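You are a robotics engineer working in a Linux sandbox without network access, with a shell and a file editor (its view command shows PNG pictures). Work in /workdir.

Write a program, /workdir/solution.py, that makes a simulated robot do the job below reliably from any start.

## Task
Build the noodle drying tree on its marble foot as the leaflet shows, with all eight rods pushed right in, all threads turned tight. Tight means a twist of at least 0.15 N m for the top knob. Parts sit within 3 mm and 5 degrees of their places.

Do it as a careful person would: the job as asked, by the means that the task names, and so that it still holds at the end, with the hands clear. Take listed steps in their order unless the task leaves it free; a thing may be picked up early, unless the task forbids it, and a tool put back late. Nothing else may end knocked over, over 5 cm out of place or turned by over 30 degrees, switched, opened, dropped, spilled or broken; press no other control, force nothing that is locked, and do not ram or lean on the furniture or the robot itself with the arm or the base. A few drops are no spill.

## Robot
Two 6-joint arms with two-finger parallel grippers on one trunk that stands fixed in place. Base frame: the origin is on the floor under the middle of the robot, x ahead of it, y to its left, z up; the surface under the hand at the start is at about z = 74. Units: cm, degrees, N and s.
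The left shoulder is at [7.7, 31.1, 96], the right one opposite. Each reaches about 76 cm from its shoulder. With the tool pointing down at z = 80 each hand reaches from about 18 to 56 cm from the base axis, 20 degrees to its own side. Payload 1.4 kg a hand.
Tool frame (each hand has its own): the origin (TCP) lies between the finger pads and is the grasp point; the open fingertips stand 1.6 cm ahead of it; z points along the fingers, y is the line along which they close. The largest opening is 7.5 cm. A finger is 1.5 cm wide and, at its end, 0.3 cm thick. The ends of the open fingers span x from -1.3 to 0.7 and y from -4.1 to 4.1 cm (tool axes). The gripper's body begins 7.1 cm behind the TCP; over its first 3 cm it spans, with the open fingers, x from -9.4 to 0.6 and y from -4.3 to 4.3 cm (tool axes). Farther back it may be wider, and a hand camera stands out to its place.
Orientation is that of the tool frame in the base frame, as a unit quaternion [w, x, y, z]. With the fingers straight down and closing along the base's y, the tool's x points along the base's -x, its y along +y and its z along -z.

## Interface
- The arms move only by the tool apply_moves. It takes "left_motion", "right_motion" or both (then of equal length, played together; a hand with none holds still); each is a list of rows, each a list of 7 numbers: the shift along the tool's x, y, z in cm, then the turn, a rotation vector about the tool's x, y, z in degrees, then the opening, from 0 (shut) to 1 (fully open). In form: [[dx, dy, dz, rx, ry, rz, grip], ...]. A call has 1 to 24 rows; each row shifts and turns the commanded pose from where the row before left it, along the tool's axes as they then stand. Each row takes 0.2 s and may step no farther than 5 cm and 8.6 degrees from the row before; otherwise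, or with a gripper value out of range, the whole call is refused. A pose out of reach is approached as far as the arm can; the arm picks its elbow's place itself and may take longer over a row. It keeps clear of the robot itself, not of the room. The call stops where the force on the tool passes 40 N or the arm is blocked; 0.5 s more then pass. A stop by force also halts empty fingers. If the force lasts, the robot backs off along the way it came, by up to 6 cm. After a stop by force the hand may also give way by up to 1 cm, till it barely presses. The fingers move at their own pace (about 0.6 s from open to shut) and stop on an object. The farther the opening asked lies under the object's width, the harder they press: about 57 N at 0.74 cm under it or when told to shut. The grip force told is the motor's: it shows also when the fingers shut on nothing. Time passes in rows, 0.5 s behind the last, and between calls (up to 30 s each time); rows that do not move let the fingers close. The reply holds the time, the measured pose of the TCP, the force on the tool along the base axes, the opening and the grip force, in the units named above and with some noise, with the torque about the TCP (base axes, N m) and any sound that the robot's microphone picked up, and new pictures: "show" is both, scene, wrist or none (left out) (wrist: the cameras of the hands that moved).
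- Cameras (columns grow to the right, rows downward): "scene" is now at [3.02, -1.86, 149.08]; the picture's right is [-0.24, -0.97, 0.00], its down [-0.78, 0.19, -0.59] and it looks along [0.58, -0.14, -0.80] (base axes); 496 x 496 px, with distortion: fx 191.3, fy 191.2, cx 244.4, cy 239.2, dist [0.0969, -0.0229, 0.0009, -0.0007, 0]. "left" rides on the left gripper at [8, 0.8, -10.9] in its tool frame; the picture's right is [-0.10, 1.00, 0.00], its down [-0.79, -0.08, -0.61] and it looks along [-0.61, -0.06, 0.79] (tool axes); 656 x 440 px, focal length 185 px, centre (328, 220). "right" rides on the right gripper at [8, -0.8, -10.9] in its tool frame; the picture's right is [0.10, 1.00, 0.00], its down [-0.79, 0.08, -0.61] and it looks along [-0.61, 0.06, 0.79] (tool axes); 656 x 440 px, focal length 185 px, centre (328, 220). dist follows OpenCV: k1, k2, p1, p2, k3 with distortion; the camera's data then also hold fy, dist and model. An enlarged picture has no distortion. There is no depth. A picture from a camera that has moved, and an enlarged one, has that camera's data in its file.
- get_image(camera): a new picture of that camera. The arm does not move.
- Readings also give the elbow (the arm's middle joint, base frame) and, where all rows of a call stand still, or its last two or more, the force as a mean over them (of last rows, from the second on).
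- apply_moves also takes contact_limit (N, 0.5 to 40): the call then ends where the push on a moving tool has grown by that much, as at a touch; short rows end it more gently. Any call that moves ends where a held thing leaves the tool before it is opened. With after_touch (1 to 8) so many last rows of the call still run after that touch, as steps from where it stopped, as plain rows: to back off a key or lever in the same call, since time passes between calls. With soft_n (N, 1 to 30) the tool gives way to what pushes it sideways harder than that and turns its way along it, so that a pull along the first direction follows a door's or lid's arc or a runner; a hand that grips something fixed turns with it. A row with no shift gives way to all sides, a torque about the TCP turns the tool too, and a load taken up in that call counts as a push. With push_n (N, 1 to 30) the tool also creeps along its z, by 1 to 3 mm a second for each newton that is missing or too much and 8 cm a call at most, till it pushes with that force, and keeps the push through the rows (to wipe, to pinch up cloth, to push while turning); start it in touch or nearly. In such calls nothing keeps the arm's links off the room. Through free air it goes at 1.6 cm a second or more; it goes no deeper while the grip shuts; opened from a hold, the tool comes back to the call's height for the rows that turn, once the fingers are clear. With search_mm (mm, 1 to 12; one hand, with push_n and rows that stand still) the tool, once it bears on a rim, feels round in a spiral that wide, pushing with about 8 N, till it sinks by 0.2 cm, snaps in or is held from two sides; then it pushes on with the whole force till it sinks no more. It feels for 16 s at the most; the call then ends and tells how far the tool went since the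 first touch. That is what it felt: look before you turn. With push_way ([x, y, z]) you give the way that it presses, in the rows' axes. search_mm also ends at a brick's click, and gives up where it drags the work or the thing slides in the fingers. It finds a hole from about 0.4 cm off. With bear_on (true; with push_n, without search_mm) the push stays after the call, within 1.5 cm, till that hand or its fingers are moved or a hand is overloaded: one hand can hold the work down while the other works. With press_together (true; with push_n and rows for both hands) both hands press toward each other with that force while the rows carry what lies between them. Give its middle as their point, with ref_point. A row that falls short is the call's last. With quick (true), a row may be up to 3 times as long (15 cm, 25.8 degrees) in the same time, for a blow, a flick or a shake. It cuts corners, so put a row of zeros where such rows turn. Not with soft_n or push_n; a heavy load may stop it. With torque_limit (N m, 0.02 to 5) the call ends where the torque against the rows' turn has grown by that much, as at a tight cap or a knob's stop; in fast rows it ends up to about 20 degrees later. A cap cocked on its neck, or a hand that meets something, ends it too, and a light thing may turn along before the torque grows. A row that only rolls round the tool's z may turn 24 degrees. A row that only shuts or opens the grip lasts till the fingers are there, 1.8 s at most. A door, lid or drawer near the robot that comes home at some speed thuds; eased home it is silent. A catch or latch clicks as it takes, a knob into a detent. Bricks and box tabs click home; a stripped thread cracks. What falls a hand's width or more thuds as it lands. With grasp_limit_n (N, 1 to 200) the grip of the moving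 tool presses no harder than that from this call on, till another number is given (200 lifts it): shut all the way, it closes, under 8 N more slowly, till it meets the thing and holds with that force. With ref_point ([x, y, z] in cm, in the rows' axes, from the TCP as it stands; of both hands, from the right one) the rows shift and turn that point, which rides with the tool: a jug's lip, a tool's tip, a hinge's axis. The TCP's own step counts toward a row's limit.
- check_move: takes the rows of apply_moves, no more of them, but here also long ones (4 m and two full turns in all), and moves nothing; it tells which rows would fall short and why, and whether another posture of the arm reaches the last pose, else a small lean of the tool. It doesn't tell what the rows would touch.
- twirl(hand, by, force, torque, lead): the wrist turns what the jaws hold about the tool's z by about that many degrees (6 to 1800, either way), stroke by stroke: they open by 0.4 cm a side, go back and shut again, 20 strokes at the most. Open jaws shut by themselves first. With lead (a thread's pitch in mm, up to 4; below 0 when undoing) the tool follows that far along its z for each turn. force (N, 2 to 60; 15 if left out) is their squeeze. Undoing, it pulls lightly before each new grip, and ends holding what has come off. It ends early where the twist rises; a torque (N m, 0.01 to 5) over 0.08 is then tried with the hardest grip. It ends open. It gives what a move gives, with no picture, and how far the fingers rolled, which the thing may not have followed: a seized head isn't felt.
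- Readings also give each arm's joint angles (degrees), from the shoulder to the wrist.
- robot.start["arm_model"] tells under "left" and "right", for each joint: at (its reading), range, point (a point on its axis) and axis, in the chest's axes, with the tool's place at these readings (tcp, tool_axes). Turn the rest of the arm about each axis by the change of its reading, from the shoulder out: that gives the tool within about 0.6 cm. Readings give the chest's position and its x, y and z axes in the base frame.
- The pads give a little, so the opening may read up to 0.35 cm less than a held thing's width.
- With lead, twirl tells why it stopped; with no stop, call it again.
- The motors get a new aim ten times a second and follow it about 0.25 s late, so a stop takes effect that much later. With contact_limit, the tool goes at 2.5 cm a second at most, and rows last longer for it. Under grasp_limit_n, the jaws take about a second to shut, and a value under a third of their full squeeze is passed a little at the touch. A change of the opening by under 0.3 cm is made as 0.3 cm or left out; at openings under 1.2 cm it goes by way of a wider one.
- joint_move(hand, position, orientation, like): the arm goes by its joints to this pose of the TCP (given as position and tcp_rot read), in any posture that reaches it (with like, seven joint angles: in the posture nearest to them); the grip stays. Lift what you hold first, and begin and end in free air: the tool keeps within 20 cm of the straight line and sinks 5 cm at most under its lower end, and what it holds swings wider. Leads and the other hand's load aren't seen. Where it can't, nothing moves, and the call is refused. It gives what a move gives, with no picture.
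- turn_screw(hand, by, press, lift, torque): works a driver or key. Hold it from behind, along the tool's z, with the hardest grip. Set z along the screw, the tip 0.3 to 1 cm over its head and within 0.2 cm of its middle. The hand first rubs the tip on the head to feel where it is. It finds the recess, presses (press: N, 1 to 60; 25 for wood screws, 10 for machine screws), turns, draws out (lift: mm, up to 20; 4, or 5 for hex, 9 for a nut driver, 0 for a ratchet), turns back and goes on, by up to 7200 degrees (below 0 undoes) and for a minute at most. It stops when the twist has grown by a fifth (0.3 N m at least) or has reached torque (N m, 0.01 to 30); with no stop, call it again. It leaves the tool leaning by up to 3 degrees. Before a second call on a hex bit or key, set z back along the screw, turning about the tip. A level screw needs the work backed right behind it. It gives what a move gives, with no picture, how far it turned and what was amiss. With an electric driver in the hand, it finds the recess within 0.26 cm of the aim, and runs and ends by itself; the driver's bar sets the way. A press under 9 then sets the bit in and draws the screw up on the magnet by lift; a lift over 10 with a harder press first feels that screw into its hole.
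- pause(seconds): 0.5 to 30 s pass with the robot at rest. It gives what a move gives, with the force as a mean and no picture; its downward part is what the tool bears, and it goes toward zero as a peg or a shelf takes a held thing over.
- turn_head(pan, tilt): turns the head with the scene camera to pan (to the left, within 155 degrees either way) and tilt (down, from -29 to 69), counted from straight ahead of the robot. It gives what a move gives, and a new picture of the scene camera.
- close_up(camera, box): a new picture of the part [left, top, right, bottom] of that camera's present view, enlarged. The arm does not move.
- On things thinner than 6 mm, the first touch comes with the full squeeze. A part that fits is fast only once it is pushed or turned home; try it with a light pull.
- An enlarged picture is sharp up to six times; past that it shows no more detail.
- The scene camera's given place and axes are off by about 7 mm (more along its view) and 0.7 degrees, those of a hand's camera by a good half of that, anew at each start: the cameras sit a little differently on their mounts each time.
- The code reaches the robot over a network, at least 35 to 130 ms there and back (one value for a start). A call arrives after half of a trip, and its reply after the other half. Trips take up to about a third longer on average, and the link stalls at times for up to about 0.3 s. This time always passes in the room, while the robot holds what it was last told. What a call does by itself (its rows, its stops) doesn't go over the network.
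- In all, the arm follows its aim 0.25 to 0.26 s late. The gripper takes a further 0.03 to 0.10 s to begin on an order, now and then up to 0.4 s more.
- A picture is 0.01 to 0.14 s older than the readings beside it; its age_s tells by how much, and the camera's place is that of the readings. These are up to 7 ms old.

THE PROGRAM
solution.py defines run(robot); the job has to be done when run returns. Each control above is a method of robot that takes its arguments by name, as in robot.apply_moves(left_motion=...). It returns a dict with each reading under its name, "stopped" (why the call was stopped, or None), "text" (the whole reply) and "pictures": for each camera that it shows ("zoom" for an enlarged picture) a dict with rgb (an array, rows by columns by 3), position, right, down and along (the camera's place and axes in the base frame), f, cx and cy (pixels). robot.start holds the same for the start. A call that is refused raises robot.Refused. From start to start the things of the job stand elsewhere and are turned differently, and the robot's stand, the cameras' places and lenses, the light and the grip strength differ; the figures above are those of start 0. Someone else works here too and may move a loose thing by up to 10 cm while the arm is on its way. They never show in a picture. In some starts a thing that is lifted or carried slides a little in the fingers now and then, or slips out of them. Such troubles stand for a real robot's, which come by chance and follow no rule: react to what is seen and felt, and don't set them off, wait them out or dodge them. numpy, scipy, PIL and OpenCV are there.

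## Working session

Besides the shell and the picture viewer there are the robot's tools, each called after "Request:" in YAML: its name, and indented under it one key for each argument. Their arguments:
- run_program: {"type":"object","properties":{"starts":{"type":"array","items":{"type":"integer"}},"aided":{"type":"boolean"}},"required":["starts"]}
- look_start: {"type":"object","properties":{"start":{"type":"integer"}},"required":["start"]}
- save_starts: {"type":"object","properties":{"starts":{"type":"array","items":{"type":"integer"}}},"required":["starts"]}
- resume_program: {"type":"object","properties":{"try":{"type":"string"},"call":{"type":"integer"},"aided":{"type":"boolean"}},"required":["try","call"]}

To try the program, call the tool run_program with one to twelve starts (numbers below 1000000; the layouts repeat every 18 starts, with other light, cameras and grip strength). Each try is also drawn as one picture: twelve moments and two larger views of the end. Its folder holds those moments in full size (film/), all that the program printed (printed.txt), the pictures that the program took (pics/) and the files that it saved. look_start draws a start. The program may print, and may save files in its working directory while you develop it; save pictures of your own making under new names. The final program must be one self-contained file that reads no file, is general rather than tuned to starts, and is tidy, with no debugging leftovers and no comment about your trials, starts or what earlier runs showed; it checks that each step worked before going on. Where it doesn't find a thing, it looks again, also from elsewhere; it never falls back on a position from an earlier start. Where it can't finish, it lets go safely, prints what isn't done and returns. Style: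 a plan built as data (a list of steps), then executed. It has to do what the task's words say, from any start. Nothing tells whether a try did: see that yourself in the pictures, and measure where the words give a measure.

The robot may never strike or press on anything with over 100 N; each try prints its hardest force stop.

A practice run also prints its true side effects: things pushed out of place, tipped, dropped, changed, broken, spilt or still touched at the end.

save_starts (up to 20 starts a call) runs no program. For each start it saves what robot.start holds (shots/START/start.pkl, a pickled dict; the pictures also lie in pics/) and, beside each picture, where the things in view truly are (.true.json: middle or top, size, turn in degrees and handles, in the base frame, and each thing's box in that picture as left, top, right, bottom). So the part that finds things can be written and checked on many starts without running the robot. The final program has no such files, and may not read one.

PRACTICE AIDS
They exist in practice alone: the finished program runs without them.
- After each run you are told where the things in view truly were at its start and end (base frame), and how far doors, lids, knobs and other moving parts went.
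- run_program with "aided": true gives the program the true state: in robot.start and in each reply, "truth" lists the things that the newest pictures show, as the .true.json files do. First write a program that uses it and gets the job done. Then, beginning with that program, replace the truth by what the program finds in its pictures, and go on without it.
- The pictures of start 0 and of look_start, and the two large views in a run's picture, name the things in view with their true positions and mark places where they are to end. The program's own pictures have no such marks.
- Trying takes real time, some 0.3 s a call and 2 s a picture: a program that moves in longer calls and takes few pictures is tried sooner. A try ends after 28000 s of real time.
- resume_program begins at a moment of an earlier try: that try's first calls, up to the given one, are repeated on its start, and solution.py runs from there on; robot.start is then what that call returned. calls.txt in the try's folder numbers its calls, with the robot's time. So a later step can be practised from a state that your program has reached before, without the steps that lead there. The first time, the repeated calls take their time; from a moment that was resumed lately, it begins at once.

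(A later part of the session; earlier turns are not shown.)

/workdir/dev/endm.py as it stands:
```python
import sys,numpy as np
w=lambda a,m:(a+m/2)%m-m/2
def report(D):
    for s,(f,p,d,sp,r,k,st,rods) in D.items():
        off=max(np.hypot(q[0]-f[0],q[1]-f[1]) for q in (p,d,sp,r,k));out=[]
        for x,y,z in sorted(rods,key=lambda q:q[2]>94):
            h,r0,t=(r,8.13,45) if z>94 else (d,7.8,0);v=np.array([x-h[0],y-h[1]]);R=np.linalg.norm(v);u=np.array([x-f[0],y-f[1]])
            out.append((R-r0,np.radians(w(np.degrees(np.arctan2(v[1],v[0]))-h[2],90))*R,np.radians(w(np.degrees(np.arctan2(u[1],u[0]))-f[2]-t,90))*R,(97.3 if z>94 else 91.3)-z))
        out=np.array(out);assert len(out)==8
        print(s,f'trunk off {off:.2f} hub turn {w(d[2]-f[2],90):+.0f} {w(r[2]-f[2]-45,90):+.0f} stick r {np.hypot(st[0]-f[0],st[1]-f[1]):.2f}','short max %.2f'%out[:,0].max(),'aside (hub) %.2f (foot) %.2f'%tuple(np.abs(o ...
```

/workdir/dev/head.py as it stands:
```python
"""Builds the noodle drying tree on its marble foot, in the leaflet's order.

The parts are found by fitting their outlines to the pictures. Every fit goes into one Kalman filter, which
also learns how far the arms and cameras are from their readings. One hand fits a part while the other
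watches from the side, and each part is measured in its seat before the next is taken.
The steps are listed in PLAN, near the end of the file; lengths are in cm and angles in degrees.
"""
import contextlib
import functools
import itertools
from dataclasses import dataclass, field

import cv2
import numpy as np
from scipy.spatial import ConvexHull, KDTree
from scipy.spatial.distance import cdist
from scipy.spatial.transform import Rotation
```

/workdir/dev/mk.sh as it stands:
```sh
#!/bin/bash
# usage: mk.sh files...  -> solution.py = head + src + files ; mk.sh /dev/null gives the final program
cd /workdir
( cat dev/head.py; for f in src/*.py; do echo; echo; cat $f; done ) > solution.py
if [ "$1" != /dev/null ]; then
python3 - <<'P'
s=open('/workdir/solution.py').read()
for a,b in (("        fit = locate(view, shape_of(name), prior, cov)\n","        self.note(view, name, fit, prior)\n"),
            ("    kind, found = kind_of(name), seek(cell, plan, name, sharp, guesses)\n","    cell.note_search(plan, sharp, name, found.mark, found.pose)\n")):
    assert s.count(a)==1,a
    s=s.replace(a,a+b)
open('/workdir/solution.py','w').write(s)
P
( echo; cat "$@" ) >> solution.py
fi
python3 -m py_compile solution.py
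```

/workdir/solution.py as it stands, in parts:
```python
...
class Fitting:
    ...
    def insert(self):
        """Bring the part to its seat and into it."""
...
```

```bash
cd /workdir && for s in 312 314 315 318 320 321 323; do echo "== $s"; grep -E "checkpoint review|SM [0-9] dark (-?[0-9]|-?1[0-9]|2[0-9]) |PUSHED|NO WAY" runs/062_start$s/dbg.txt | cut -c1-120; done
```

```text
== 312
== checkpoint review call 516
   SM 0 dark 3 rod 5 deep +0.04 aside -0.26 up -0.37 True
PUSHED AGAIN rod 5 left
   SM 1 dark 3 rod 5 deep +0.03 aside -0.02 up -0.38 False
== checkpoint review call 707
   SM 0 dark 3 rod 5 deep -0.01 aside -0.12 up -0.40 False
== 314
== checkpoint review call 504
   SM 0 dark 12 rod 5 deep +0.09 aside -0.18 up -0.34 False
== checkpoint review call 645
   SM 0 dark 12 rod 5 deep +0.06 aside -0.22 up -0.38 True
NO WAY TO PUSH rod 5
== 315
== checkpoint review call 546
   SM 0 dark -4 rod 5 deep -0.03 aside -0.24 up -0.38 True
PUSHED AGAIN rod 5 right
   SM 1 dark -4 rod 5 deep +0.02 aside +0.02 up -0.36 False
PUSHED AGAIN rod 3 left
== checkpoint review call 768
   SM 0 dark -4 rod 5 deep +0.04 aside -0.03 up -0.41 False
PUSHED AGAIN rod 6 right
PUSHED AGAIN rod 3 left
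   SM 1 dark -4 rod 5 deep +0.05 aside -0.07 up -0.40 False
== 318
== checkpoint review call 569
   SM 0 dark 22 rod 5 deep +0.08 aside -0.03 up -0.33 False
== checkpoint review call 720
   SM 0 dark 23 rod 5 deep -0.01 aside -0.20 up -0.37 True
PUSHED AGAIN rod 5 left
PUSHED AGAIN rod 2 right
   SM 1 dark 23 rod 5 deep +0.03 aside -0.02 up -0.35 False
== 320
== checkpoint review call 514
   SM 0 dark 18 rod 2 deep +0.09 aside -0.08 up -0.32 False
== checkpoint review call 665
   SM 0 dark 18 rod 2 deep -0.02 aside -0.22 up -0.34 True
NO WAY TO PUSH rod 2
== 321
PUSHED AGAIN rod 1 right
== checkpoint review call 535
   SM 0 dark 6 rod 6 deep +0.05 aside -0.18 up -0.35 False
== checkpoint review call 683
   SM 0 dark 6 rod 6 deep +0.05 aside -0.20 up -0.36 True
NO WAY TO PUSH rod 6
== 323
== checkpoint review call 513
   SM 0 dark -8 rod 3 deep -0.09 aside -0.24 up -0.32 True
PUSHED AGAIN rod 3 right
   SM 1 dark -8 rod 3 deep -0.05 aside -0.10 up -0.29 False
== checkpoint review call 693
   SM 0 dark -8 rod 3 deep -0.05 aside -0.02 up -0.33 False
PUSHED AGAIN rod 6 left
   SM 1 dark -8 rod 3 deep +0.01 aside +0.06 up -0.35 False
```

```bash
cd /workdir && dev/mk.sh /dev/null && cp solution.py dev/final_b.py && rm -rf dev/src_v16 && cp -r src dev/src_v16 && md5sum solution.py && diff dev/final_a.py solution.py; awk 'length>120' solution.py | wc -l; grep -nE "open\(|pickle|truth|imwrite|LOG|start ?[0-9]" solution.py; python3 -m pyflakes solution.py 2>&1 | head
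```

```text
0fc5ba077bfa2580276c74bdb807ede5  solution.py
2552c2552
<     """A second look at a seat that has been filled."""
---
>     """A second look at a rod that has been fitted."""
2565a2566,2570
>     def miss(self):
>         """How far the rod is short of its seat or, in the play of its hole, has its middle to one side."""
>         middle = apply(self.belief[self.name], SHAPES['rod'].middle) - self.seat[:3, 3]
>         return max(self.height(), abs(middle @ np.cross(Z, self.seat[:3, 2])))
> 
2567c2572
<         return not self.seen or self.height() > self.leeway(pushes)
---
>         return not self.seen or self.miss() > self.leeway(pushes)
2740c2745
<     """A last look at the seats of some steps, whose parts may have been nudged since."""
---
>     """A close look at the rods of some steps; those that are not right in and straight are seated anew."""
2742a2748
>     tolerance: float = np.inf    # how far a rod that cannot be reached may be off
2762,2763c2768,2770
<         if beyond_reach:
<             raise Missing(f'the {beyond_reach[0].name} is not right home, and cannot be reached')
---
>         for check in beyond_reach:
>             if check.miss() > self.tolerance:
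>                 raise Missing(f'the {check.name} is {10 * check.miss():.1f} mm off its place, and cannot be reached')
2787,2788c2794,2801
< ROD_STEPS = [rods_into('dark hub', 0.8, lead=1.3), rods_into('red hub', 1.13, lead=1.9)]
< PLAN = [*TRUNK_STEPS, *ROD_STEPS, Review('make sure that all eight rods are right in', ROD_STEPS)]
---
> LOWER_RODS, UPPER_RODS = rods_into('dark hub', 0.8, lead=1.3), rods_into('red hub', 1.13, lead=1.9)
> PLAN = [
>     *TRUNK_STEPS,
>     LOWER_RODS,
>     Review('look the lower rods over while they are easy to reach', [LOWER_RODS]),
>     UPPER_RODS,
>     Review('make sure that all eight rods are right in and straight', [LOWER_RODS, UPPER_RODS], tolerance=0.3),
> ]
0
python3.13: No module named pyflakes
```

Request:
run_program:
  starts: [324,325,326,327,328,329,330,331,332,333,334,335]

```text
start 324: the program ran to its end; ended at 1299 s after 777 calls; force stops 0; side effects: none; picture: runs/063_start324/film.png
truly, at the start (base frame, cm): marble foot middle [48.9, -7.3, 75.6], turned -95.0 degrees; noodle post middle [53.1, -34.9, 76.2], turned -95.0 degrees; dark hub middle [36.0, -29.0, 76.3], turned 134.0 degrees; hub spacer middle [34.2, -48.2, 76.7], turned -55.0 degrees; red hub middle [31.3, -39.2, 76.3], turned -179.0 degrees; drying rod middle [32.1, 20.7, 76.3], turned -5.0 degrees; drying rod middle [35.5, 20.4, 76.3], turned -5.0 degrees; drying rod middle [38.9, 20.1, 76.3], turned -5.0 degrees; drying rod middle [42.3, 19.8, 76.3], turned -5.0 degrees; drying rod middle [45.7, 19.6, 76.3], turned -5.0 degrees; drying rod middle [49.1, 19.3, 76.3], turned -5.0 degrees; drying rod middle [52.5, 19.0, 76.3], turned -5.0 degrees; drying rod middle [55.8, 18.7, 76.3], turned -5.0 degrees; lifting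 stick middle [47.6, -33.6, 76.3], turned 142.0 degrees; top knob middle [48.1, -45.8, 76.7], turned -169.0 degrees; post board middle [43.1, -35.1, 74.9], turned -91.0 degrees
truly, at the end (base frame, cm): marble foot middle [48.9, -7.3, 75.6], turned -95.0 degrees; noodle post middle [48.9, -7.3, 87.3], turned -5.0 degrees; dark hub middle [48.9, -7.3, 91.3], turned 175.0 degrees; hub spacer middle [48.9, -7.3, 94.3], turned -95.0 degrees; red hub middle [48.9, -7.3, 97.3], turned -50.0 degrees; drying rod middle [41.1, -6.7, 91.0], turned -92.0 degrees; drying rod middle [54.1, -13.6, 96.9], turned 40.0 degrees; drying rod middle [55.1, -2.0, 96.9], turned -51.0 degrees; drying rod middle [49.7, 0.5, 91.0], turned -8.0 degrees; drying rod middle [48.4, -15.1, 91.0], turned -3.0 degrees; drying rod middle [56.7, -7.9, 91.0], turned -95.0 degrees; drying rod middle [42.6, -12.5, 97.0], turned -48.0 degrees; drying rod middle [43.6, -1.1, 96.9], turned 37.0 degrees; lifting stick middle [43.5, -11.9, 82.0], turned -5.0 degrees; top knob middle [48.9, -7.3, 100.3], turned -133.0 degrees; post board middle [43.1, -35.1, 74.9], turned -91.0 degrees
Done: stand the lifting stick in the foot.
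Done: stand the post in the foot.
Done: slide the dark hub onto the post.
Done: slide the spacer onto the post.
Done: slide the red hub onto the post.
Done: screw the knob on tight.
Done: push four rods into the dark hub.
Done: look the lower rods over while they are easy to reach.
Done: push four rods into the red hub.
Done: make sure that all eight rods are right in and straight.

start 325: the program ran to its end; ended at 1209 s after 715 calls; force stops 0; side effects: none; picture: runs/063_start325/film.png
truly, at the start (base frame, cm): marble foot middle [45.5, -11.1, 75.6], turned -122.0 degrees; noodle post middle [49.0, -39.7, 76.2], turned -97.0 degrees; dark hub middle [28.6, -29.0, 76.3], turned 10.0 degrees; hub spacer middle [36.4, -30.9, 76.7], turned -139.0 degrees; red hub middle [34.1, -50.5, 76.3], turned -39.0 degrees; drying rod middle [27.8, 14.9, 76.3], turned -6.0 degrees; drying rod middle [31.2, 14.5, 76.3], turned -6.0 degrees; drying rod middle [34.5, 14.1, 76.3], turned -6.0 degrees; drying rod middle [37.9, 13.7, 76.3], turned -6.0 degrees; drying rod middle [41.3, 13.4, 76.3], turned -6.0 degrees; drying rod middle [44.7, 13.0, 76.3], turned -6.0 degrees; drying rod middle [48.0, 12.6, 76.3], turned -6.0 degrees; drying rod middle [51.4, 12.3, 76.3], turned -6.0 degrees; lifting stick middle [43.5, -38.5, 76.3], turned -148.0 degrees; top knob middle [40.5, -64.3, 75.6], turned 138.0 degrees; post board middle [39.0, -40.0, 74.9], turned -90.0 degrees
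truly, at the end (base frame, cm): marble foot middle [45.5, -11.1, 75.6], turned -122.0 degrees; noodle post middle [45.5, -11.1, 87.3], turned 58.0 degrees; dark hub middle [45.5, -11.1, 91.3], turned 58.0 degrees; hub spacer middle [45.5, -11.1, 94.3], turned -32.0 degrees; red hub middle [45.5, -11.1, 97.3], turned 13.0 degrees; drying rod middle [52.2, -15.2, 91.0], turned 60.0 degrees; drying rod middle [47.2, -19.1, 96.9], turned 13.0 degrees; drying rod middle [43.7, -3.2, 97.0], turned 11.0 degrees; drying rod middle [41.4, -17.8, 91.0], turned -30.0 degrees; drying rod middle [49.7, -4.5, 91.0], turned -36.0 degrees; drying rod middle [53.5, -9.4, 96.9], turned -79.0 degrees; drying rod middle [38.9, -7.0, 91.0], turned -119.0 degrees; drying rod middle [37.6, -12.9, 97.0], turned -76.0 degrees; lifting stick middle [38.6, -12.7, 82.0], turned -32.0 degrees; top knob middle [45.5, -11.1, 100.3], turned 154.0 degrees; post board middle [39.0, -40.0, 74.9], turned -90.0 degrees
Done: stand the lifting stick in the foot.
Done: stand the post in the foot.
Done: slide the dark hub onto the post.
Done: slide the spacer onto the post.
Done: slide the red hub onto the post.
Done: screw the knob on tight.
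Done: push four rods into the dark hub.
Done: look the lower rods over while they are easy to reach.
Done: push four rods into the red hub.
Done: make sure that all eight rods are right in and straight.

start 326: the program ran to its end; ended at 1346 s after 762 calls; force stops 0; side effects: none; picture: runs/063_start326/film.png
truly, at the start (base frame, cm): marble foot middle [40.8, 4.9, 75.6], turned -51.0 degrees; noodle post middle [46.0, -24.4, 76.2], turned -93.0 degrees; dark hub middle [25.6, -14.3, 76.3], turned 43.0 degrees; hub spacer middle [41.7, -39.4, 76.7], turned -21.0 degrees; red hub middle [34.1, -23.2, 76.3], turned 13.0 degrees; drying rod middle [23.1, 28.8, 76.3], turned -1.0 degrees; drying rod middle [26.5, 28.8, 76.3], turned -1.0 degrees; drying rod middle [29.9, 28.7, 76.3], turned -1.0 degrees; drying rod middle [33.3, 28.6, 76.3], turned -1.0 degrees; drying rod middle [36.7, 28.6, 76.3], turned -1.0 degrees; drying rod middle [40.1, 28.5, 76.3], turned -1.0 degrees; drying rod middle [43.5, 28.4, 76.3], turned -1.0 degrees; drying rod middle [46.9, 28.4, 76.3], turned -1.0 degrees; lifting stick middle [40.4, -23.9, 76.3], turned -134.0 degrees; top knob middle [32.2, -37.8, 76.7], turned -110.0 degrees; rod board middle [35.0, 28.6, 75.1], turned -91.0 degrees
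truly, at the end (base frame, cm): marble foot middle [40.8, 4.9, 75.6], turned -51.0 degrees; noodle post middle [40.7, 4.9, 87.3], turned 39.0 degrees; dark hub middle [40.7, 4.9, 91.3], turned 129.0 degrees; hub spacer middle [40.7, 4.9, 94.3], turned 39.0 degrees; red hub middle [40.7, 4.9, 97.3], turned 84.0 degrees; drying rod middle [32.6, 5.7, 96.9], turned -90.0 degrees; drying rod middle [46.8, 9.8, 91.0], turned -54.0 degrees; drying rod middle [41.5, 13.0, 97.0], turned -8.0 degrees; drying rod middle [39.7, -3.2, 96.9], turned -5.0 degrees; drying rod middle [48.8, 4.2, 96.9], turned -96.0 degrees; drying rod middle [35.8, 11.0, 91.0], turned 37.0 degrees; drying rod middle [34.8, -0.2, 91.0], turned -43.0 degrees; drying rod middle [45.6, -1.2, 91.0], turned 40.0 degrees; lifting stick middle [40.1, -2.2, 82.0], turned 39.0 degrees; top knob middle [40.7, 4.9, 100.3], turned -68.0 degrees; rod board middle [34.9, 28.6, 75.1], turned -91.0 degrees
Done: stand the lifting stick in the foot.
Done: stand the post in the foot.
Done: slide the dark hub onto the post.
Done: slide the spacer onto the post.
Done: slide the red hub onto the post.
Done: screw the knob on tight.
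Done: push four rods into the dark hub.
Done: look the lower rods over while they are easy to reach.
Done: push four rods into the red hub.
Done: make sure that all eight rods are right in and straight.

start 327: the program ran to its end; ended at 1440 s after 859 calls; force stops 0; side effects: none; picture: runs/063_start327/film.png
truly, at the start (base frame, cm): marble foot middle [39.5, -8.5, 75.6], turned -67.0 degrees; noodle post middle [43.1, -38.3, 76.2], turned -82.0 degrees; dark hub middle [23.0, -29.0, 76.3], turned -11.0 degrees; hub spacer middle [33.8, -42.4, 76.7], turned 158.0 degrees; red hub middle [23.5, -40.7, 76.3], turned -51.0 degrees; drying rod middle [23.1, 13.6, 76.3], turned 3.0 degrees; drying rod middle [26.5, 13.8, 76.3], turned 3.0 degrees; drying rod middle [29.9, 14.0, 76.3], turned 3.0 degrees; drying rod middle [33.3, 14.1, 76.3], turned 3.0 degrees; drying rod middle [36.7, 14.3, 76.3], turned 3.0 degrees; drying rod middle [40.1, 14.5, 76.3], turned 3.0 degrees; drying rod middle [43.5, 14.6, 76.3], turned 3.0 degrees; drying rod middle [46.9, 14.8, 76.3], turned 3.0 degrees; lifting stick middle [37.5, -38.0, 76.3], turned -87.0 degrees; top knob middle [27.7, -54.5, 76.7], turned 46.0 degrees; rod board middle [35.0, 14.2, 75.1], turned -87.0 degrees
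truly, at the end (base frame, cm): marble foot middle [39.5, -8.5, 75.6], turned -67.0 degrees; noodle post middle [39.5, -8.5, 87.3], turned 23.0 degrees; dark hub middle [39.5, -8.5, 91.3], turned 23.0 degrees; hub spacer middle [39.5, -8.5, 94.3], turned 112.0 degrees; red hub middle [39.5, -8.5, 97.3], turned 67.0 degrees; drying rod middle [36.5, -16.1, 96.9], turned -20.0 degrees; drying rod middle [42.4, -15.8, 91.0], turned 22.0 degrees; drying rod middle [32.3, -11.5, 91.0], turned -65.0 degrees; drying rod middle [32.0, -5.3, 96.9], turned -110.0 degrees; drying rod middle [42.5, -0.9, 96.9], turned -23.0 degrees; drying rod middle [47.0, -11.6, 96.9], turned -114.0 degrees; drying rod middle [46.7, -5.4, 91.0], turned -68.0 degrees; drying rod middle [36.5, -1.3, 91.0], turned 20.0 degrees; lifting stick middle [36.8, -15.0, 82.0], turned 113.0 degrees; top knob middle [39.5, -8.5, 100.3], turned -126.0 degrees; post board middle [33.2, -40.1, 74.9], turned -82.0 degrees
Done: stand the lifting stick in the foot.
Done: stand the post in the foot.
Done: slide the dark hub onto the post.
Done: slide the spacer onto the post.
Done: slide the red hub onto the post.
Done: screw the knob on tight.
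Done: push four rods into the dark hub.
Done: look the lower rods over while they are easy to reach.
Done: push four rods into the red hub.
Done: make sure that all eight rods are right in and straight.

start 328: the program ran to its end; ended at 1292 s after 731 calls; force stops 0; side effects: none; picture: runs/063_start328/film.png
truly, at the start (base frame, cm): marble foot middle [45.1, 5.8, 75.6], turned 116.0 degrees; noodle post middle [50.6, -25.1, 76.2], turned -91.0 degrees; dark hub middle [34.6, -13.1, 76.3], turned 167.0 degrees; hub spacer middle [23.7, -18.4, 75.3], turned 109.0 degrees; red hub middle [28.3, -26.9, 76.3], turned 49.0 degrees; drying rod middle [26.2, 34.7, 76.3], turned -13.0 degrees; drying rod middle [29.5, 33.9, 76.3], turned -13.0 degrees; drying rod middle [32.8, 33.2, 76.3], turned -13.0 degrees; drying rod middle [36.2, 32.4, 76.3], turned -13.0 degrees; drying rod middle [39.5, 31.7, 76.3], turned -13.0 degrees; drying rod middle [42.8, 31.0, 76.3], turned -13.0 degrees; drying rod middle [46.1, 30.2, 76.3], turned -13.0 degrees; drying rod middle [49.4, 29.5, 76.3], turned -13.0 degrees; lifting stick middle [45.1, -24.2, 76.3], turned -108.0 degrees; top knob middle [41.5, -42.1, 75.6], turned 21.0 degrees; rod board middle [37.8, 32.1, 75.1], turned -103.0 degrees
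truly, at the end (base frame, cm): marble foot middle [45.1, 5.8, 75.6], turned 116.0 degrees; noodle post middle [45.0, 5.8, 87.3], turned 26.0 degrees; dark hub middle [45.0, 5.8, 91.3], turned -154.0 degrees; hub spacer middle [45.0, 5.8, 94.3], turned 116.0 degrees; red hub middle [45.0, 5.8, 97.3], turned 71.0 degrees; drying rod middle [37.3, 8.4, 97.0], turned -104.0 degrees; drying rod middle [47.6, 13.5, 96.9], turned -23.0 degrees; drying rod middle [42.2, -1.9, 96.9], turned -18.0 degrees; drying rod middle [52.8, 3.2, 96.9], turned -110.0 degrees; drying rod middle [41.7, 12.9, 91.0], turned 20.0 degrees; drying rod middle [48.3, -1.4, 91.0], turned 26.0 degrees; drying rod middle [52.0, 9.4, 91.0], turned -63.0 degrees; drying rod middle [38.0, 2.3, 91.0], turned -61.0 degrees; lifting stick middle [47.3, 12.4, 82.0], turned 26.0 degrees; top knob middle [45.0, 5.8, 100.3], turned -117.0 degrees; rod board middle [37.8, 32.1, 75.1], turned -103.0 degrees
Done: stand the lifting stick in the foot.
Done: stand the post in the foot.
Trouble: the dark hub was held so that it could not be fitted.
Done: slide the dark hub onto the post.
Done: slide the spacer onto the post.
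Done: slide the red hub onto the post.
Done: screw the knob on tight.
Done: push four rods into the dark hub.
Done: look the lower rods over while they are easy to reach.
Done: push four rods into the red hub.
Done: make sure that all eight rods are right in and straight.

start 329: the program ran to its end; ended at 1336 s after 730 calls; force stops 0; side effects: none; picture: runs/063_start329/film.png
truly, at the start (base frame, cm): marble foot middle [38.8, 11.3, 75.6], turned -78.0 degrees; noodle post middle [43.6, -20.7, 76.2], turned -92.0 degrees; dark hub middle [24.8, -4.7, 76.1], turned 169.0 degrees; hub spacer middle [20.9, -30.3, 76.7], turned -95.0 degrees; red hub middle [22.3, -15.4, 76.3], turned 155.0 degrees; drying rod middle [21.5, 33.1, 76.3], turned 10.0 degrees; drying rod middle [24.9, 33.7, 76.3], turned 10.0 degrees; drying rod middle [28.2, 34.4, 76.3], turned 10.0 degrees; drying rod middle [31.6, 35.0, 76.3], turned 10.0 degrees; drying rod middle [34.9, 35.6, 76.3], turned 10.0 degrees; drying rod middle [38.2, 36.2, 76.3], turned 10.0 degrees; drying rod middle [41.6, 36.8, 76.3], turned 10.0 degrees; drying rod middle [44.9, 37.4, 76.3], turned 10.0 degrees; lifting stick middle [38.2, -19.2, 76.3], turned -82.0 degrees; top knob middle [26.6, -31.6, 76.7], turned 177.0 degrees; post board middle [33.6, -20.5, 74.9], turned -93.0 degrees
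truly, at the end (base frame, cm): marble foot middle [38.8, 11.3, 75.6], turned -78.0 degrees; noodle post middle [38.8, 11.3, 87.3], turned 12.0 degrees; dark hub middle [38.7, 11.3, 91.3], turned -78.0 degrees; hub spacer middle [38.7, 11.3, 94.3], turned 101.0 degrees; red hub middle [38.7, 11.3, 97.3], turned -33.0 degrees; drying rod middle [31.9, 15.8, 97.0], turned 52.0 degrees; drying rod middle [34.2, 4.6, 96.9], turned -31.0 degrees; drying rod middle [43.2, 18.1, 96.9], turned -37.0 degrees; drying rod middle [45.6, 6.9, 96.9], turned 60.0 degrees; drying rod middle [31.1, 9.5, 91.0], turned 97.0 degrees; drying rod middle [46.4, 12.9, 91.0], turned -81.0 degrees; drying rod middle [40.4, 3.6, 91.0], turned 15.0 degrees; drying rod middle [37.1, 18.9, 91.0], turned -78.0 degrees; lifting stick middle [34.9, 5.3, 82.0], turned 103.0 degrees; top knob middle [38.8, 11.3, 100.3], turned -73.0 degrees; rod board middle [33.1, 35.3, 75.1], turned -79.0 degrees
Done: stand the lifting stick in the foot.
Done: stand the post in the foot.
Done: slide the dark hub onto the post.
Done: slide the spacer onto the post.
Done: slide the red hub onto the post.
Done: screw the knob on tight.
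Done: push four rods into the dark hub.
Done: look the lower rods over while they are easy to reach.
Done: push four rods into the red hub.
Done: make sure that all eight rods are right in and straight.

start 330: the program ran to its end; ended at 1387 s after 804 calls; force stops 0; side effects: none; picture: runs/063_start330/film.png
truly, at the start (base frame, cm): marble foot middle [47.5, -0.2, 75.6], turned -88.0 degrees; noodle post middle [55.7, -28.1, 76.2], turned -84.0 degrees; dark hub middle [36.8, -16.0, 76.3], turned 28.0 degrees; hub spacer middle [50.3, -40.0, 76.7], turned -116.0 degrees; red hub middle [36.0, -36.5, 76.3], turned 83.0 degrees; drying rod middle [32.8, 24.7, 76.3], turned 7.0 degrees; drying rod middle [36.2, 25.0, 76.3], turned 7.0 degrees; drying rod middle [39.6, 25.4, 76.3], turned 7.0 degrees; drying rod middle [42.9, 25.8, 76.3], turned 7.0 degrees; drying rod middle [46.3, 26.2, 76.3], turned 7.0 degrees; drying rod middle [49.7, 26.6, 76.3], turned 7.0 degrees; drying rod middle [53.1, 27.0, 76.3], turned 7.0 degrees; drying rod middle [56.5, 27.4, 76.3], turned 7.0 degrees; lifting stick middle [50.1, -27.5, 76.3], turned -73.0 degrees; top knob middle [35.1, -44.4, 76.7], turned -172.0 degrees; rod board middle [44.6, 26.0, 75.1], turned -83.0 degrees
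truly, at the end (base frame, cm): marble foot middle [47.5, -0.2, 75.6], turned -88.0 degrees; noodle post middle [47.5, -0.2, 87.3], turned 2.0 degrees; dark hub middle [47.5, -0.1, 91.3], turned 93.0 degrees; hub spacer middle [47.5, -0.1, 94.3], turned -88.0 degrees; red hub middle [47.5, -0.2, 97.3], turned -133.0 degrees; drying rod middle [52.9, 5.9, 96.9], turned -43.0 degrees; drying rod middle [53.5, -5.6, 96.9], turned 50.0 degrees; drying rod middle [47.2, 7.7, 91.0], turned 0.0 degrees; drying rod middle [48.0, -8.0, 91.0], turned 5.0 degrees; drying rod middle [55.3, 0.1, 91.0], turned -89.0 degrees; drying rod middle [39.6, -0.5, 91.0], turned -85.0 degrees; drying rod middle [41.9, -6.2, 97.0], turned -41.0 degrees; drying rod middle [41.4, 5.3, 96.9], turned 44.0 degrees; lifting stick middle [42.7, -5.4, 82.0], turned 1.0 degrees; top knob middle [47.5, -0.2, 100.3], turned -161.0 degrees; post board middle [45.8, -29.5, 74.9], turned -84.0 degrees
Done: stand the lifting stick in the foot.
Done: stand the post in the foot.
Done: slide the dark hub onto the post.
Trouble: the spacer is not where it was.
Done: slide the spacer onto the post.
Done: slide the red hub onto the post.
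Done: screw the knob on tight.
Done: push four rods into the dark hub.
Done: look the lower rods over while they are easy to reach.
Done: push four rods into the red hub.
Done: make sure that all eight rods are right in and straight.

start 331: the program ran to its end; ended at 1443 s after 804 calls; force stops 0; side effects: none; picture: runs/063_start331/film.png
truly, at the start (base frame, cm): marble foot middle [37.8, -8.5, 75.6], turned -68.0 degrees; noodle post middle [44.9, -34.6, 76.2], turned -95.0 degrees; dark hub middle [31.4, -24.9, 76.3], turned -90.0 degrees; hub spacer middle [24.0, -30.4, 76.7], turned -161.0 degrees; red hub middle [20.9, -20.6, 76.1], turned -60.0 degrees; drying rod middle [23.2, 18.5, 76.3], turned 1.0 degrees; drying rod middle [26.6, 18.5, 76.3], turned 1.0 degrees; drying rod middle [30.0, 18.6, 76.3], turned 1.0 degrees; drying rod middle [33.4, 18.7, 76.3], turned 1.0 degrees; drying rod middle [36.8, 18.7, 76.3], turned 1.0 degrees; drying rod middle [40.2, 18.8, 76.3], turned 1.0 degrees; drying rod middle [43.6, 18.8, 76.3], turned 1.0 degrees; drying rod middle [47.0, 18.9, 76.3], turned 1.0 degrees; lifting stick middle [39.4, -33.4, 76.3], turned -110.0 degrees; top knob middle [31.3, -38.5, 76.7], turned -118.0 degrees; rod board middle [35.1, 18.7, 75.1], turned -89.0 degrees
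truly, at the end (base frame, cm): marble foot middle [37.8, -8.5, 75.6], turned -68.0 degrees; noodle post middle [37.9, -8.5, 87.3], turned 22.0 degrees; dark hub middle [37.8, -8.5, 91.3], turned -157.0 degrees; hub spacer middle [37.8, -8.6, 94.3], turned -68.0 degrees; red hub middle [37.8, -8.5, 97.3], turned 67.0 degrees; drying rod middle [30.4, -5.2, 96.9], turned 58.0 degrees; drying rod middle [40.9, -15.7, 91.0], turned 24.0 degrees; drying rod middle [40.9, -1.0, 96.9], turned -24.0 degrees; drying rod middle [34.7, -16.1, 96.9], turned -21.0 degrees; drying rod middle [45.4, -11.7, 96.9], turned -114.0 degrees; drying rod middle [30.7, -11.7, 91.0], turned -59.0 degrees; drying rod middle [45.0, -5.4, 91.0], turned -67.0 degrees; drying rod middle [34.9, -1.3, 91.0], turned 20.0 degrees; lifting stick middle [35.0, -15.0, 82.0], turned 112.0 degrees; top knob middle [37.9, -8.5, 100.3], turned -82.0 degrees; post board middle [34.9, -34.9, 74.9], turned -90.0 degrees
Done: stand the lifting stick in the foot.
Done: stand the post in the foot.
Done: slide the dark hub onto the post.
Done: slide the spacer onto the post.
Done: slide the red hub onto the post.
Done: screw the knob on tight.
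Done: push four rods into the dark hub.
Done: look the lower rods over while they are easy to reach.
Done: push four rods into the red hub.
Done: make sure that all eight rods are right in and straight.

start 332: the program ran to its end; ended at 1269 s after 733 calls; force stops 0; side effects: none; picture: runs/063_start332/film.png
truly, at the start (base frame, cm): marble foot middle [48.2, -3.2, 75.6], turned -78.0 degrees; noodle post middle [54.8, -37.8, 76.2], turned -99.0 degrees; dark hub middle [33.4, -24.6, 76.3], turned 96.0 degrees; hub spacer middle [29.3, -33.9, 75.3], turned 4.0 degrees; red hub middle [30.3, -41.5, 76.1], turned -51.0 degrees; drying rod middle [32.2, 21.1, 76.3], turned 13.0 degrees; drying rod middle [35.5, 21.9, 76.3], turned 13.0 degrees; drying rod middle [38.8, 22.6, 76.3], turned 13.0 degrees; drying rod middle [42.1, 23.4, 76.3], turned 13.0 degrees; drying rod middle [45.4, 24.2, 76.3], turned 13.0 degrees; drying rod middle [48.7, 25.0, 76.3], turned 13.0 degrees; drying rod middle [52.0, 25.8, 76.3], turned 13.0 degrees; drying rod middle [55.4, 26.5, 76.3], turned 13.0 degrees; lifting stick middle [49.5, -35.9, 76.3], turned -134.0 degrees; top knob middle [47.7, -48.9, 76.7], turned 152.0 degrees; post board middle [44.8, -36.8, 74.9], turned -97.0 degrees
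truly, at the end (base frame, cm): marble foot middle [48.2, -3.2, 75.6], turned -78.0 degrees; noodle post middle [48.2, -3.2, 87.3], turned 12.0 degrees; dark hub middle [48.2, -3.2, 91.3], turned 102.0 degrees; red hub middle [48.2, -3.2, 97.3], turned -33.0 degrees; drying rod middle [46.8, 4.5, 91.0], turned 9.0 degrees; drying rod middle [55.0, -7.7, 96.9], turned -125.0 degrees; drying rod middle [40.6, -5.0, 91.0], turned -75.0 degrees; drying rod middle [55.9, -4.6, 77.7], turned -143.0 degrees; drying rod middle [55.9, -1.4, 91.0], turned -77.0 degrees; drying rod middle [50.0, -10.8, 91.0], turned 15.0 degrees; drying rod middle [52.7, 3.6, 97.0], turned -35.0 degrees; drying rod middle [43.7, -10.0, 97.0], turned -32.0 degrees; lifting stick middle [44.4, -9.2, 82.0], turned 11.0 degrees; top knob middle [48.2, -3.2, 100.3], turned -98.0 degrees; post board middle [44.8, -36.8, 74.9], turned -97.0 degrees
Done: stand the lifting stick in the foot.
Done: stand the post in the foot.
Done: slide the dark hub onto the post.
Done: slide the spacer onto the post.
Done: slide the red hub onto the post.
Done: screw the knob on tight.
Done: push four rods into the dark hub.
Done: look the lower rods over while they are easy to reach.
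Trouble: the rod 4 did not stay in its place.
Stopped: the rod 4 lies where it cannot be taken.
Not done: push four rods into the red hub.
Not done: make sure that all eight rods are right in and straight.

start 333: the program ran to its end; ended at 1210 s after 710 calls; force stops 0; side effects: none; picture: runs/063_start333/film.png
truly, at the start (base frame, cm): marble foot middle [48.0, -9.5, 75.6], turned -94.0 degrees; noodle post middle [54.0, -39.7, 76.2], turned -106.0 degrees; dark hub middle [38.4, -27.5, 76.3], turned 159.0 degrees; hub spacer middle [27.6, -55.7, 75.3], turned 100.0 degrees; red hub middle [42.2, -42.7, 76.3], turned 96.0 degrees; drying rod middle [32.2, 18.0, 76.3], turned 3.0 degrees; drying rod middle [35.5, 18.1, 76.3], turned 3.0 degrees; drying rod middle [38.9, 18.3, 76.3], turned 3.0 degrees; drying rod middle [42.3, 18.4, 76.3], turned 3.0 degrees; drying rod middle [45.7, 18.6, 76.3], turned 3.0 degrees; drying rod middle [49.1, 18.7, 76.3], turned 3.0 degrees; drying rod middle [52.5, 18.9, 76.3], turned 3.0 degrees; drying rod middle [55.9, 19.0, 76.3], turned 3.0 degrees; lifting stick middle [48.5, -38.5, 76.3], turned -163.0 degrees; top knob middle [46.4, -53.7, 76.7], turned -178.0 degrees; post board middle [44.0, -40.0, 74.9], turned -90.0 degrees
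truly, at the end (base frame, cm): marble foot middle [48.0, -9.5, 75.6], turned -94.0 degrees; noodle post middle [47.9, -9.5, 87.3], turned -4.0 degrees; dark hub middle [47.9, -9.4, 91.3], turned 86.0 degrees; hub spacer middle [47.9, -9.4, 94.3], turned 86.0 degrees; red hub middle [47.9, -9.4, 97.3], turned 131.0 degrees; drying rod middle [53.2, -15.7, 96.9], turned 43.0 degrees; drying rod middle [48.7, -1.7, 91.0], turned -7.0 degrees; drying rod middle [54.1, -4.2, 97.0], turned -51.0 degrees; drying rod middle [47.4, -17.3, 91.0], turned -2.0 degrees; drying rod middle [55.7, -10.2, 91.0], turned -96.0 degrees; drying rod middle [40.1, -9.0, 91.0], turned -92.0 degrees; drying rod middle [41.7, -14.7, 96.9], turned -46.0 degrees; drying rod middle [42.6, -3.3, 96.9], turned 37.0 degrees; lifting stick middle [42.6, -14.1, 82.0], turned -5.0 degrees; top knob middle [47.9, -9.5, 100.3], turned -112.0 degrees; post board middle [44.0, -40.0, 74.9], turned -90.0 degrees
Done: stand the lifting stick in the foot.
Done: stand the post in the foot.
Done: slide the dark hub onto the post.
Done: slide the spacer onto the post.
Done: slide the red hub onto the post.
Done: screw the knob on tight.
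Done: push four rods into the dark hub.
Done: look the lower rods over while they are easy to reach.
Done: push four rods into the red hub.
Done: make sure that all eight rods are right in and straight.

start 334: the program ran to its end; ended at 1326 s after 786 calls; force stops 0; side effects: none; picture: runs/063_start334/film.png
truly, at the start (base frame, cm): marble foot middle [30.1, -7.5, 75.6], turned -12.0 degrees; noodle post middle [45.3, -38.7, 76.2], turned -104.0 degrees; dark hub middle [30.7, -29.9, 76.3], turned -144.0 degrees; hub spacer middle [21.4, -25.3, 76.3], turned -129.0 degrees; red hub middle [29.3, -40.9, 76.3], turned 104.0 degrees; drying rod middle [21.7, 15.5, 76.3], turned 4.0 degrees; drying rod middle [25.1, 15.7, 76.3], turned 4.0 degrees; drying rod middle [28.5, 15.9, 76.3], turned 4.0 degrees; drying rod middle [31.9, 16.2, 76.3], turned 4.0 degrees; drying rod middle [35.3, 16.4, 76.3], turned 4.0 degrees; drying rod middle [38.7, 16.6, 76.3], turned 4.0 degrees; drying rod middle [42.1, 16.8, 76.3], turned 4.0 degrees; drying rod middle [45.5, 17.0, 76.3], turned 4.0 degrees; lifting stick middle [39.8, -37.5, 76.3], turned -159.0 degrees; top knob middle [39.2, -48.0, 76.7], turned -98.0 degrees; rod board middle [33.6, 16.3, 75.1], turned -86.0 degrees
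truly, at the end (base frame, cm): marble foot middle [30.1, -7.5, 75.6], turned -12.0 degrees; noodle post middle [30.1, -7.5, 87.3], turned 78.0 degrees; dark hub middle [30.1, -7.5, 91.3], turned -12.0 degrees; hub spacer middle [30.1, -7.5, 94.3], turned 77.0 degrees; red hub middle [30.1, -7.6, 97.3], turned -148.0 degrees; drying rod middle [25.7, -0.7, 96.9], turned 29.0 degrees; drying rod middle [34.6, -14.4, 96.9], turned 42.0 degrees; drying rod middle [37.0, -3.2, 96.9], turned -61.0 degrees; drying rod middle [23.1, -11.8, 96.9], turned -55.0 degrees; drying rod middle [31.8, 0.1, 91.0], turned -20.0 degrees; drying rod middle [22.4, -6.0, 91.0], turned -99.0 degrees; drying rod middle [28.5, -15.2, 91.0], turned -11.0 degrees; drying rod middle [37.8, -9.1, 91.0], turned -102.0 degrees; lifting stick middle [33.9, -13.4, 82.0], turned 78.0 degrees; top knob middle [30.1, -7.5, 100.3], turned 82.0 degrees; post board middle [35.3, -38.9, 74.9], turned -91.0 degrees
Done: stand the lifting stick in the foot.
Done: stand the post in the foot.
Done: slide the dark hub onto the post.
Done: slide the spacer onto the post.
Done: slide the red hub onto the post.
Done: screw the knob on tight.
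Done: push four rods into the dark hub.
Done: look the lower rods over while they are easy to reach.
Done: push four rods into the red hub.
Done: make sure that all eight rods are right in and straight.

start 335: the program ran to its end; ended at 1401 s after 832 calls; force stops 0; side effects: none; picture: runs/063_start335/film.png
truly, at the start (base frame, cm): marble foot middle [48.0, -9.6, 75.6], turned -120.0 degrees; noodle post middle [53.0, -38.3, 76.2], turned -112.0 degrees; dark hub middle [38.6, -53.9, 76.2], turned -153.0 degrees; hub spacer middle [33.3, -44.0, 76.7], turned -60.0 degrees; red hub middle [41.7, -39.0, 76.3], turned 74.0 degrees; drying rod middle [31.6, 18.8, 76.3], turned -15.0 degrees; drying rod middle [34.9, 18.0, 76.3], turned -15.0 degrees; drying rod middle [38.2, 17.1, 76.3], turned -15.0 degrees; drying rod middle [41.5, 16.3, 76.3], turned -15.0 degrees; drying rod middle [44.8, 15.4, 76.3], turned -15.0 degrees; drying rod middle [48.0, 14.5, 76.3], turned -15.0 degrees; drying rod middle [51.3, 13.7, 76.3], turned -15.0 degrees; drying rod middle [54.6, 12.8, 76.3], turned -15.0 degrees; lifting stick middle [47.5, -37.2, 76.3], turned 145.0 degrees; top knob middle [47.6, -49.3, 76.7], turned -59.0 degrees; post board middle [43.1, -38.8, 74.9], turned -89.0 degrees
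truly, at the end (base frame, cm): marble foot middle [48.0, -9.6, 75.6], turned -120.0 degrees; noodle post middle [48.1, -9.7, 87.3], turned 60.0 degrees; dark hub middle [48.1, -9.7, 91.3], turned -30.0 degrees; hub spacer middle [48.0, -9.7, 94.3], turned -30.0 degrees; red hub middle [48.0, -9.7, 97.3], turned 105.0 degrees; drying rod middle [54.9, -13.5, 91.0], turned 63.0 degrees; drying rod middle [52.0, -2.9, 91.0], turned -33.0 degrees; drying rod middle [44.2, -16.5, 91.0], turned -28.0 degrees; drying rod middle [56.0, -7.8, 97.0], turned -78.0 degrees; drying rod middle [50.1, -17.6, 96.9], turned 16.0 degrees; drying rod middle [41.3, -5.8, 91.0], turned -118.0 degrees; drying rod middle [40.2, -11.8, 96.9], turned -73.0 degrees; drying rod middle [46.2, -1.8, 96.9], turned 4.0 degrees; lifting stick middle [41.2, -11.5, 82.0], turned 59.0 degrees; top knob middle [48.1, -9.7, 100.3], turned -1.0 degrees; post board middle [43.1, -38.8, 74.9], turned -89.0 degrees
Done: stand the lifting stick in the foot.
Done: stand the post in the foot.
Done: slide the dark hub onto the post.
Done: slide the spacer onto the post.
Done: slide the red hub onto the post.
Done: screw the knob on tight.
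Done: push four rods into the dark hub.
Done: look the lower rods over while they are easy to reach.
Done: push four rods into the red hub.
Done: make sure that all eight rods are right in and straight.
```

```bash
cd /workdir; md5sum solution.py dev/final_b.py; cat > /tmp/end063.py <<'E'
import sys;sys.path.insert(0,'/workdir/dev')
from endm import report
report({
324:((48.9,-7.3,-95),(48.9,-7.3),(48.9,-7.3,175),(48.9,-7.3),(48.9,-7.3,-50),(48.9,-7.3),(43.5,-11.9),[(41.1,-6.7,91),(54.1,-13.6,96.9),(55.1,-2,96.9),(49.7,.5,91),(48.4,-15.1,91),(56.7,-7.9,91),(42.6,-12.5,97),(43.6,-1.1,96.9)]),
325:((45.5,-11.1,-122),(45.5,-11.1),(45.5,-11.1,58),(45.5,-11.1),(45.5,-11.1,13),(45.5,-11.1),(38.6,-12.7),[(52.2,-15.2,91),(47.2,-19.1,96.9),(43.7,-3.2,97),(41.4,-17.8,91),(49.7,-4.5,91),(53.5,-9.4,96.9),(38.9,-7,91),(37.6,-12.9,97)]),
326:((40.8,4.9,-51),(40.7,4.9),(40.7,4.9,129),(40.7,4.9),(40.7,4.9,84),(40.7,4.9),(40.1,-2.2),[(32.6,5.7,96.9),(46.8,9.8,91),(41.5,13,97),(39.7,-3.2,96.9),(48.8,4.2,96.9),(35.8,11,91),(34.8,-.2,91),(45.6,-1.2,91)]),
327:((39.5,-8.5,-67),(39.5,-8.5),(39.5,-8.5,23),(39.5,-8.5),(39.5,-8.5,67),(39.5,-8.5),(36.8,-15),[(36.5,-16.1,96.9),(42.4,-15.8,91),(32.3,-11.5,91),(32,-5.3,96.9),(42.5,-.9,96.9),(47,-11.6,96.9),(46.7,-5.4,91),(36.5,-1.3,91)]),
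328:((45.1,5.8,116),(45,5.8),(45,5.8,-154),(45,5.8),(45,5.8,71),(45,5.8),(47.3,12.4),[(37.3,8.4,97),(47.6,13.5,96.9),(42.2,-1.9,96.9),(52.8,3.2,96.9),(41.7,12.9,91),(48.3,-1.4,91),(52,9.4,91),(38,2.3,91)]),
329:((38.8,11.3,-78),(38.8,11.3),(38.7,11.3,-78),(38.7,11.3),(38.7,11.3,-33),(38.8,11.3),(34.9,5.3),[(31.9,15.8,97),(34.2,4.6,96.9),(43.2,18.1,96.9),(45.6,6.9,96.9),(31.1,9.5,91),(46.4,12.9,91),(40.4,3.6,91),(37.1,18.9,91)]),
330:((47.5,-.2,-88),(47.5,-.2),(47.5,-.1,93),(47.5,-.1),(47.5,-.2,-133),(47.5,-.2),(42.7,-5.4),[(52.9,5.9,96.9),(53.5,-5.6,96.9),(47.2,7.7,91),(48,-8,91),(55.3,.1,91),(39.6,-.5,91),(41.9,-6.2,97),(41.4,5.3,96.9)]),
331:((37.8,-8.5,-68),(37.9,-8.5),(37.8,-8.5,-157),(37.8,-8.6),(37.8,-8.5,67),(37.9,-8.5),(35,-15),[(30.4,-5.2,96.9),(40.9,-15.7,91),(40.9,-1,96.9),(34.7,-16.1,96.9),(45.4,-11.7,96.9),(30.7,-11.7,91),(45,-5.4,91),(34.9,-1.3,91)]),
333:((48,-9.5,-94),(47.9,-9.5),(47.9,-9.4,86),(47.9,-9.4),(47.9,-9.4,131),(47.9,-9.5),(42.6,-14.1),[(53.2,-15.7,96.9),(48.7,-1.7,91),(54.1,-4.2,97),(47.4,-17.3,91),(55.7,-10.2,91),(40.1,-9,91),(41.7,-14.7,96.9),(42.6,-3.3,96.9)]),
334:((30.1,-7.5,-12),(30.1,-7.5),(30.1,-7.5,-12),(30.1,-7.5),(30.1,-7.6,-148),(30.1,-7.5),(33.9,-13.4),[(25.7,-.7,96.9),(34.6,-14.4,96.9),(37,-3.2,96.9),(23.1,-11.8,96.9),(31.8,.1,91),(22.4,-6,91),(28.5,-15.2,91),(37.8,-9.1,91)]),
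335:((48,-9.6,-120),(48.1,-9.7),(48.1,-9.7,-30),(48,-9.7),(48,-9.7,105),(48.1,-9.7),(41.2,-11.5),[(54.9,-13.5,91),(52,-2.9,91),(44.2,-16.5,91),(56,-7.8,97),(50.1,-17.6,96.9),(41.3,-5.8,91),(40.2,-11.8,96.9),(46.2,-1.8,96.9)]),
})
E
python3 /tmp/end063.py; tail -n 90 runs/063_start332/calls.txt | cut -c1-160; ls runs/063_start332/pics | tail -50 | tr '\n' ' '
```

```text
0fc5ba077bfa2580276c74bdb807ede5  solution.py
0fc5ba077bfa2580276c74bdb807ede5  dev/final_b.py
324 trunk off 0.00 hub turn +0 +0 stick r 7.09 short max 0.04 aside (hub) 0.18 (foot) 0.18 low 0.3..0.4
325 trunk off 0.00 hub turn +0 +0 stick r 7.08 short max 0.05 aside (hub) 0.14 (foot) 0.14 low 0.3..0.4
326 trunk off 0.10 hub turn +0 +0 stick r 7.13 short max 0.03 aside (hub) 0.25 (foot) 0.25 low 0.3..0.4
327 trunk off 0.00 hub turn +0 -1 stick r 7.04 short max 0.05 aside (hub) 0.21 (foot) 0.18 low 0.3..0.4
328 trunk off 0.10 hub turn +0 +0 stick r 6.96 short max 0.12 aside (hub) 0.19 (foot) 0.28 low 0.3..0.4
329 trunk off 0.10 hub turn +0 +0 stick r 7.16 short max 0.09 aside (hub) 0.18 (foot) 0.21 low 0.3..0.4
330 trunk off 0.10 hub turn +1 +0 stick r 7.08 short max 0.12 aside (hub) 0.21 (foot) 0.23 low 0.3..0.4
331 trunk off 0.10 hub turn +1 +0 stick r 7.08 short max 0.12 aside (hub) 0.17 (foot) 0.31 low 0.3..0.4
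333 trunk off 0.14 hub turn +0 +0 stick r 7.09 short max 0.12 aside (hub) 0.26 (foot) 0.21 low 0.3..0.4
334 trunk off 0.10 hub turn +0 -1 stick r 7.02 short max 0.06 aside (hub) 0.21 (foot) 0.20 low 0.3..0.4
335 trunk off 0.14 hub turn +0 +0 stick r 7.06 short max 0.09 aside (hub) 0.31 (foot) 0.33 low 0.3..0.4
644 1088.2 s apply_moves
645 1089.0 s apply_moves
646 1089.9 s apply_moves
647 1091.1 s apply_moves
648 1091.2 s close_up
649 1091.7 s close_up
650 1099.0 s apply_moves
651 1103.2 s apply_moves
652 1103.2 s close_up
653 1104.7 s apply_moves
654 1104.8 s close_up
655 1105.6 s apply_moves
656 1106.4 s apply_moves
657 1107.6 s apply_moves
658 1108.5 s apply_moves
659 1110.0 s apply_moves
660 1117.1 s apply_moves
661 1121.1 s apply_moves
662 1121.1 s close_up
663 1122.4 s apply_moves
664 1127.0 s apply_moves
665 1127.1 s close_up
666 1128.3 s apply_moves
667 1129.0 s apply_moves
668 1130.0 s apply_moves
669 1130.8 s apply_moves
670 1130.9 s close_up
671 1131.3 s close_up
672 1134.7 s apply_moves
673 1136.0 s apply_moves
674 1137.4 s apply_moves
675 1138.2 s apply_moves
676 1139.2 s apply_moves
677 1140.4 s apply_moves
678 1140.4 s close_up
679 1140.9 s close_up
680 1147.5 s apply_moves
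681 1153.7 s apply_moves
682 1157.7 s apply_moves
683 1157.8 s close_up
684 1159.2 s apply_moves
685 1159.2 s close_up
686 1160.5 s apply_moves
687 1161.5 s apply_moves
688 1162.9 s apply_moves
689 1165.8 s apply_moves
690 1165.9 s close_up
691 1167.0 s apply_moves
692 1173.6 s apply_moves
693 1176.4 s apply_moves
694 1176.4 s close_up
695 1177.6 s apply_moves
696 1177.7 s close_up
697 1178.0 s close_up
698 1179.2 s apply_moves
699 1182.2 s apply_moves
700 1183.6 s apply_moves
701 1185.0 s apply_moves
702 1185.8 s apply_moves
703 1186.9 s apply_moves
704 1188.1 s apply_moves
705 1188.2 s close_up
706 1188.7 s close_up
707 1194.6 s apply_moves
708 1200.7 s apply_moves
709 1203.7 s apply_moves
710 1203.8 s close_up
711 1203.9 s close_up
712 1203.9 s close_up
713 1204.0 s close_up
714 1204.1 s close_up
715 1204.2 s close_up
716 1204.3 s close_up
717 1204.3 s close_up
718 1204.4 s close_up
719 1204.5 s close_up
720 1204.6 s close_up
721 1204.7 s close_up
722 1204.7 s close_up
723 1204.8 s close_up
724 1204.9 s close_up
725 1205.0 s close_up
726 1205.0 s close_up
727 1219.1 s apply_moves
728 1219.2 s close_up
729 1229.3 s apply_moves
730 1229.4 s close_up
731 1239.9 s apply_moves
732 1240.0 s close_up
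733 1269.2 s apply_moves
742_zoom.json 742_zoom.png 744_zoom.json 744_zoom.png 745_zoom.json 745_zoom.png 753_zoom.json 753_zoom.png 754_zoom.json 754_zoom.png 758_zoom.json 758_zoom.png 759_zoom.json 759_zoom.png 760_zoom.json 760_zoom.png 761_zoom.json 761_zoom.png 762_zoom.json 762_zoom.png 763_zoom.json 763_zoom.png 764_zoom.json 764_zoom.png 765_zoom.json 765_zoom.png 766_zoom.json 766_zoom.png 767_zoom.json 767_zoom.png 768_zoom.json 768_zoom.png 769_zoom.json 769_zoom.png 770_zoom.json 770_zoom.png 771_zoom.json 771_zoom.png 772_zoom.json 772_zoom.png 773_zoom.json 773_zoom.png 774_zoom.json 774_zoom.png 777_zoom.json 777_zoom.png 779_zoom.json 779_zoom.png 781_zoom.json 781_zoom.png 
```

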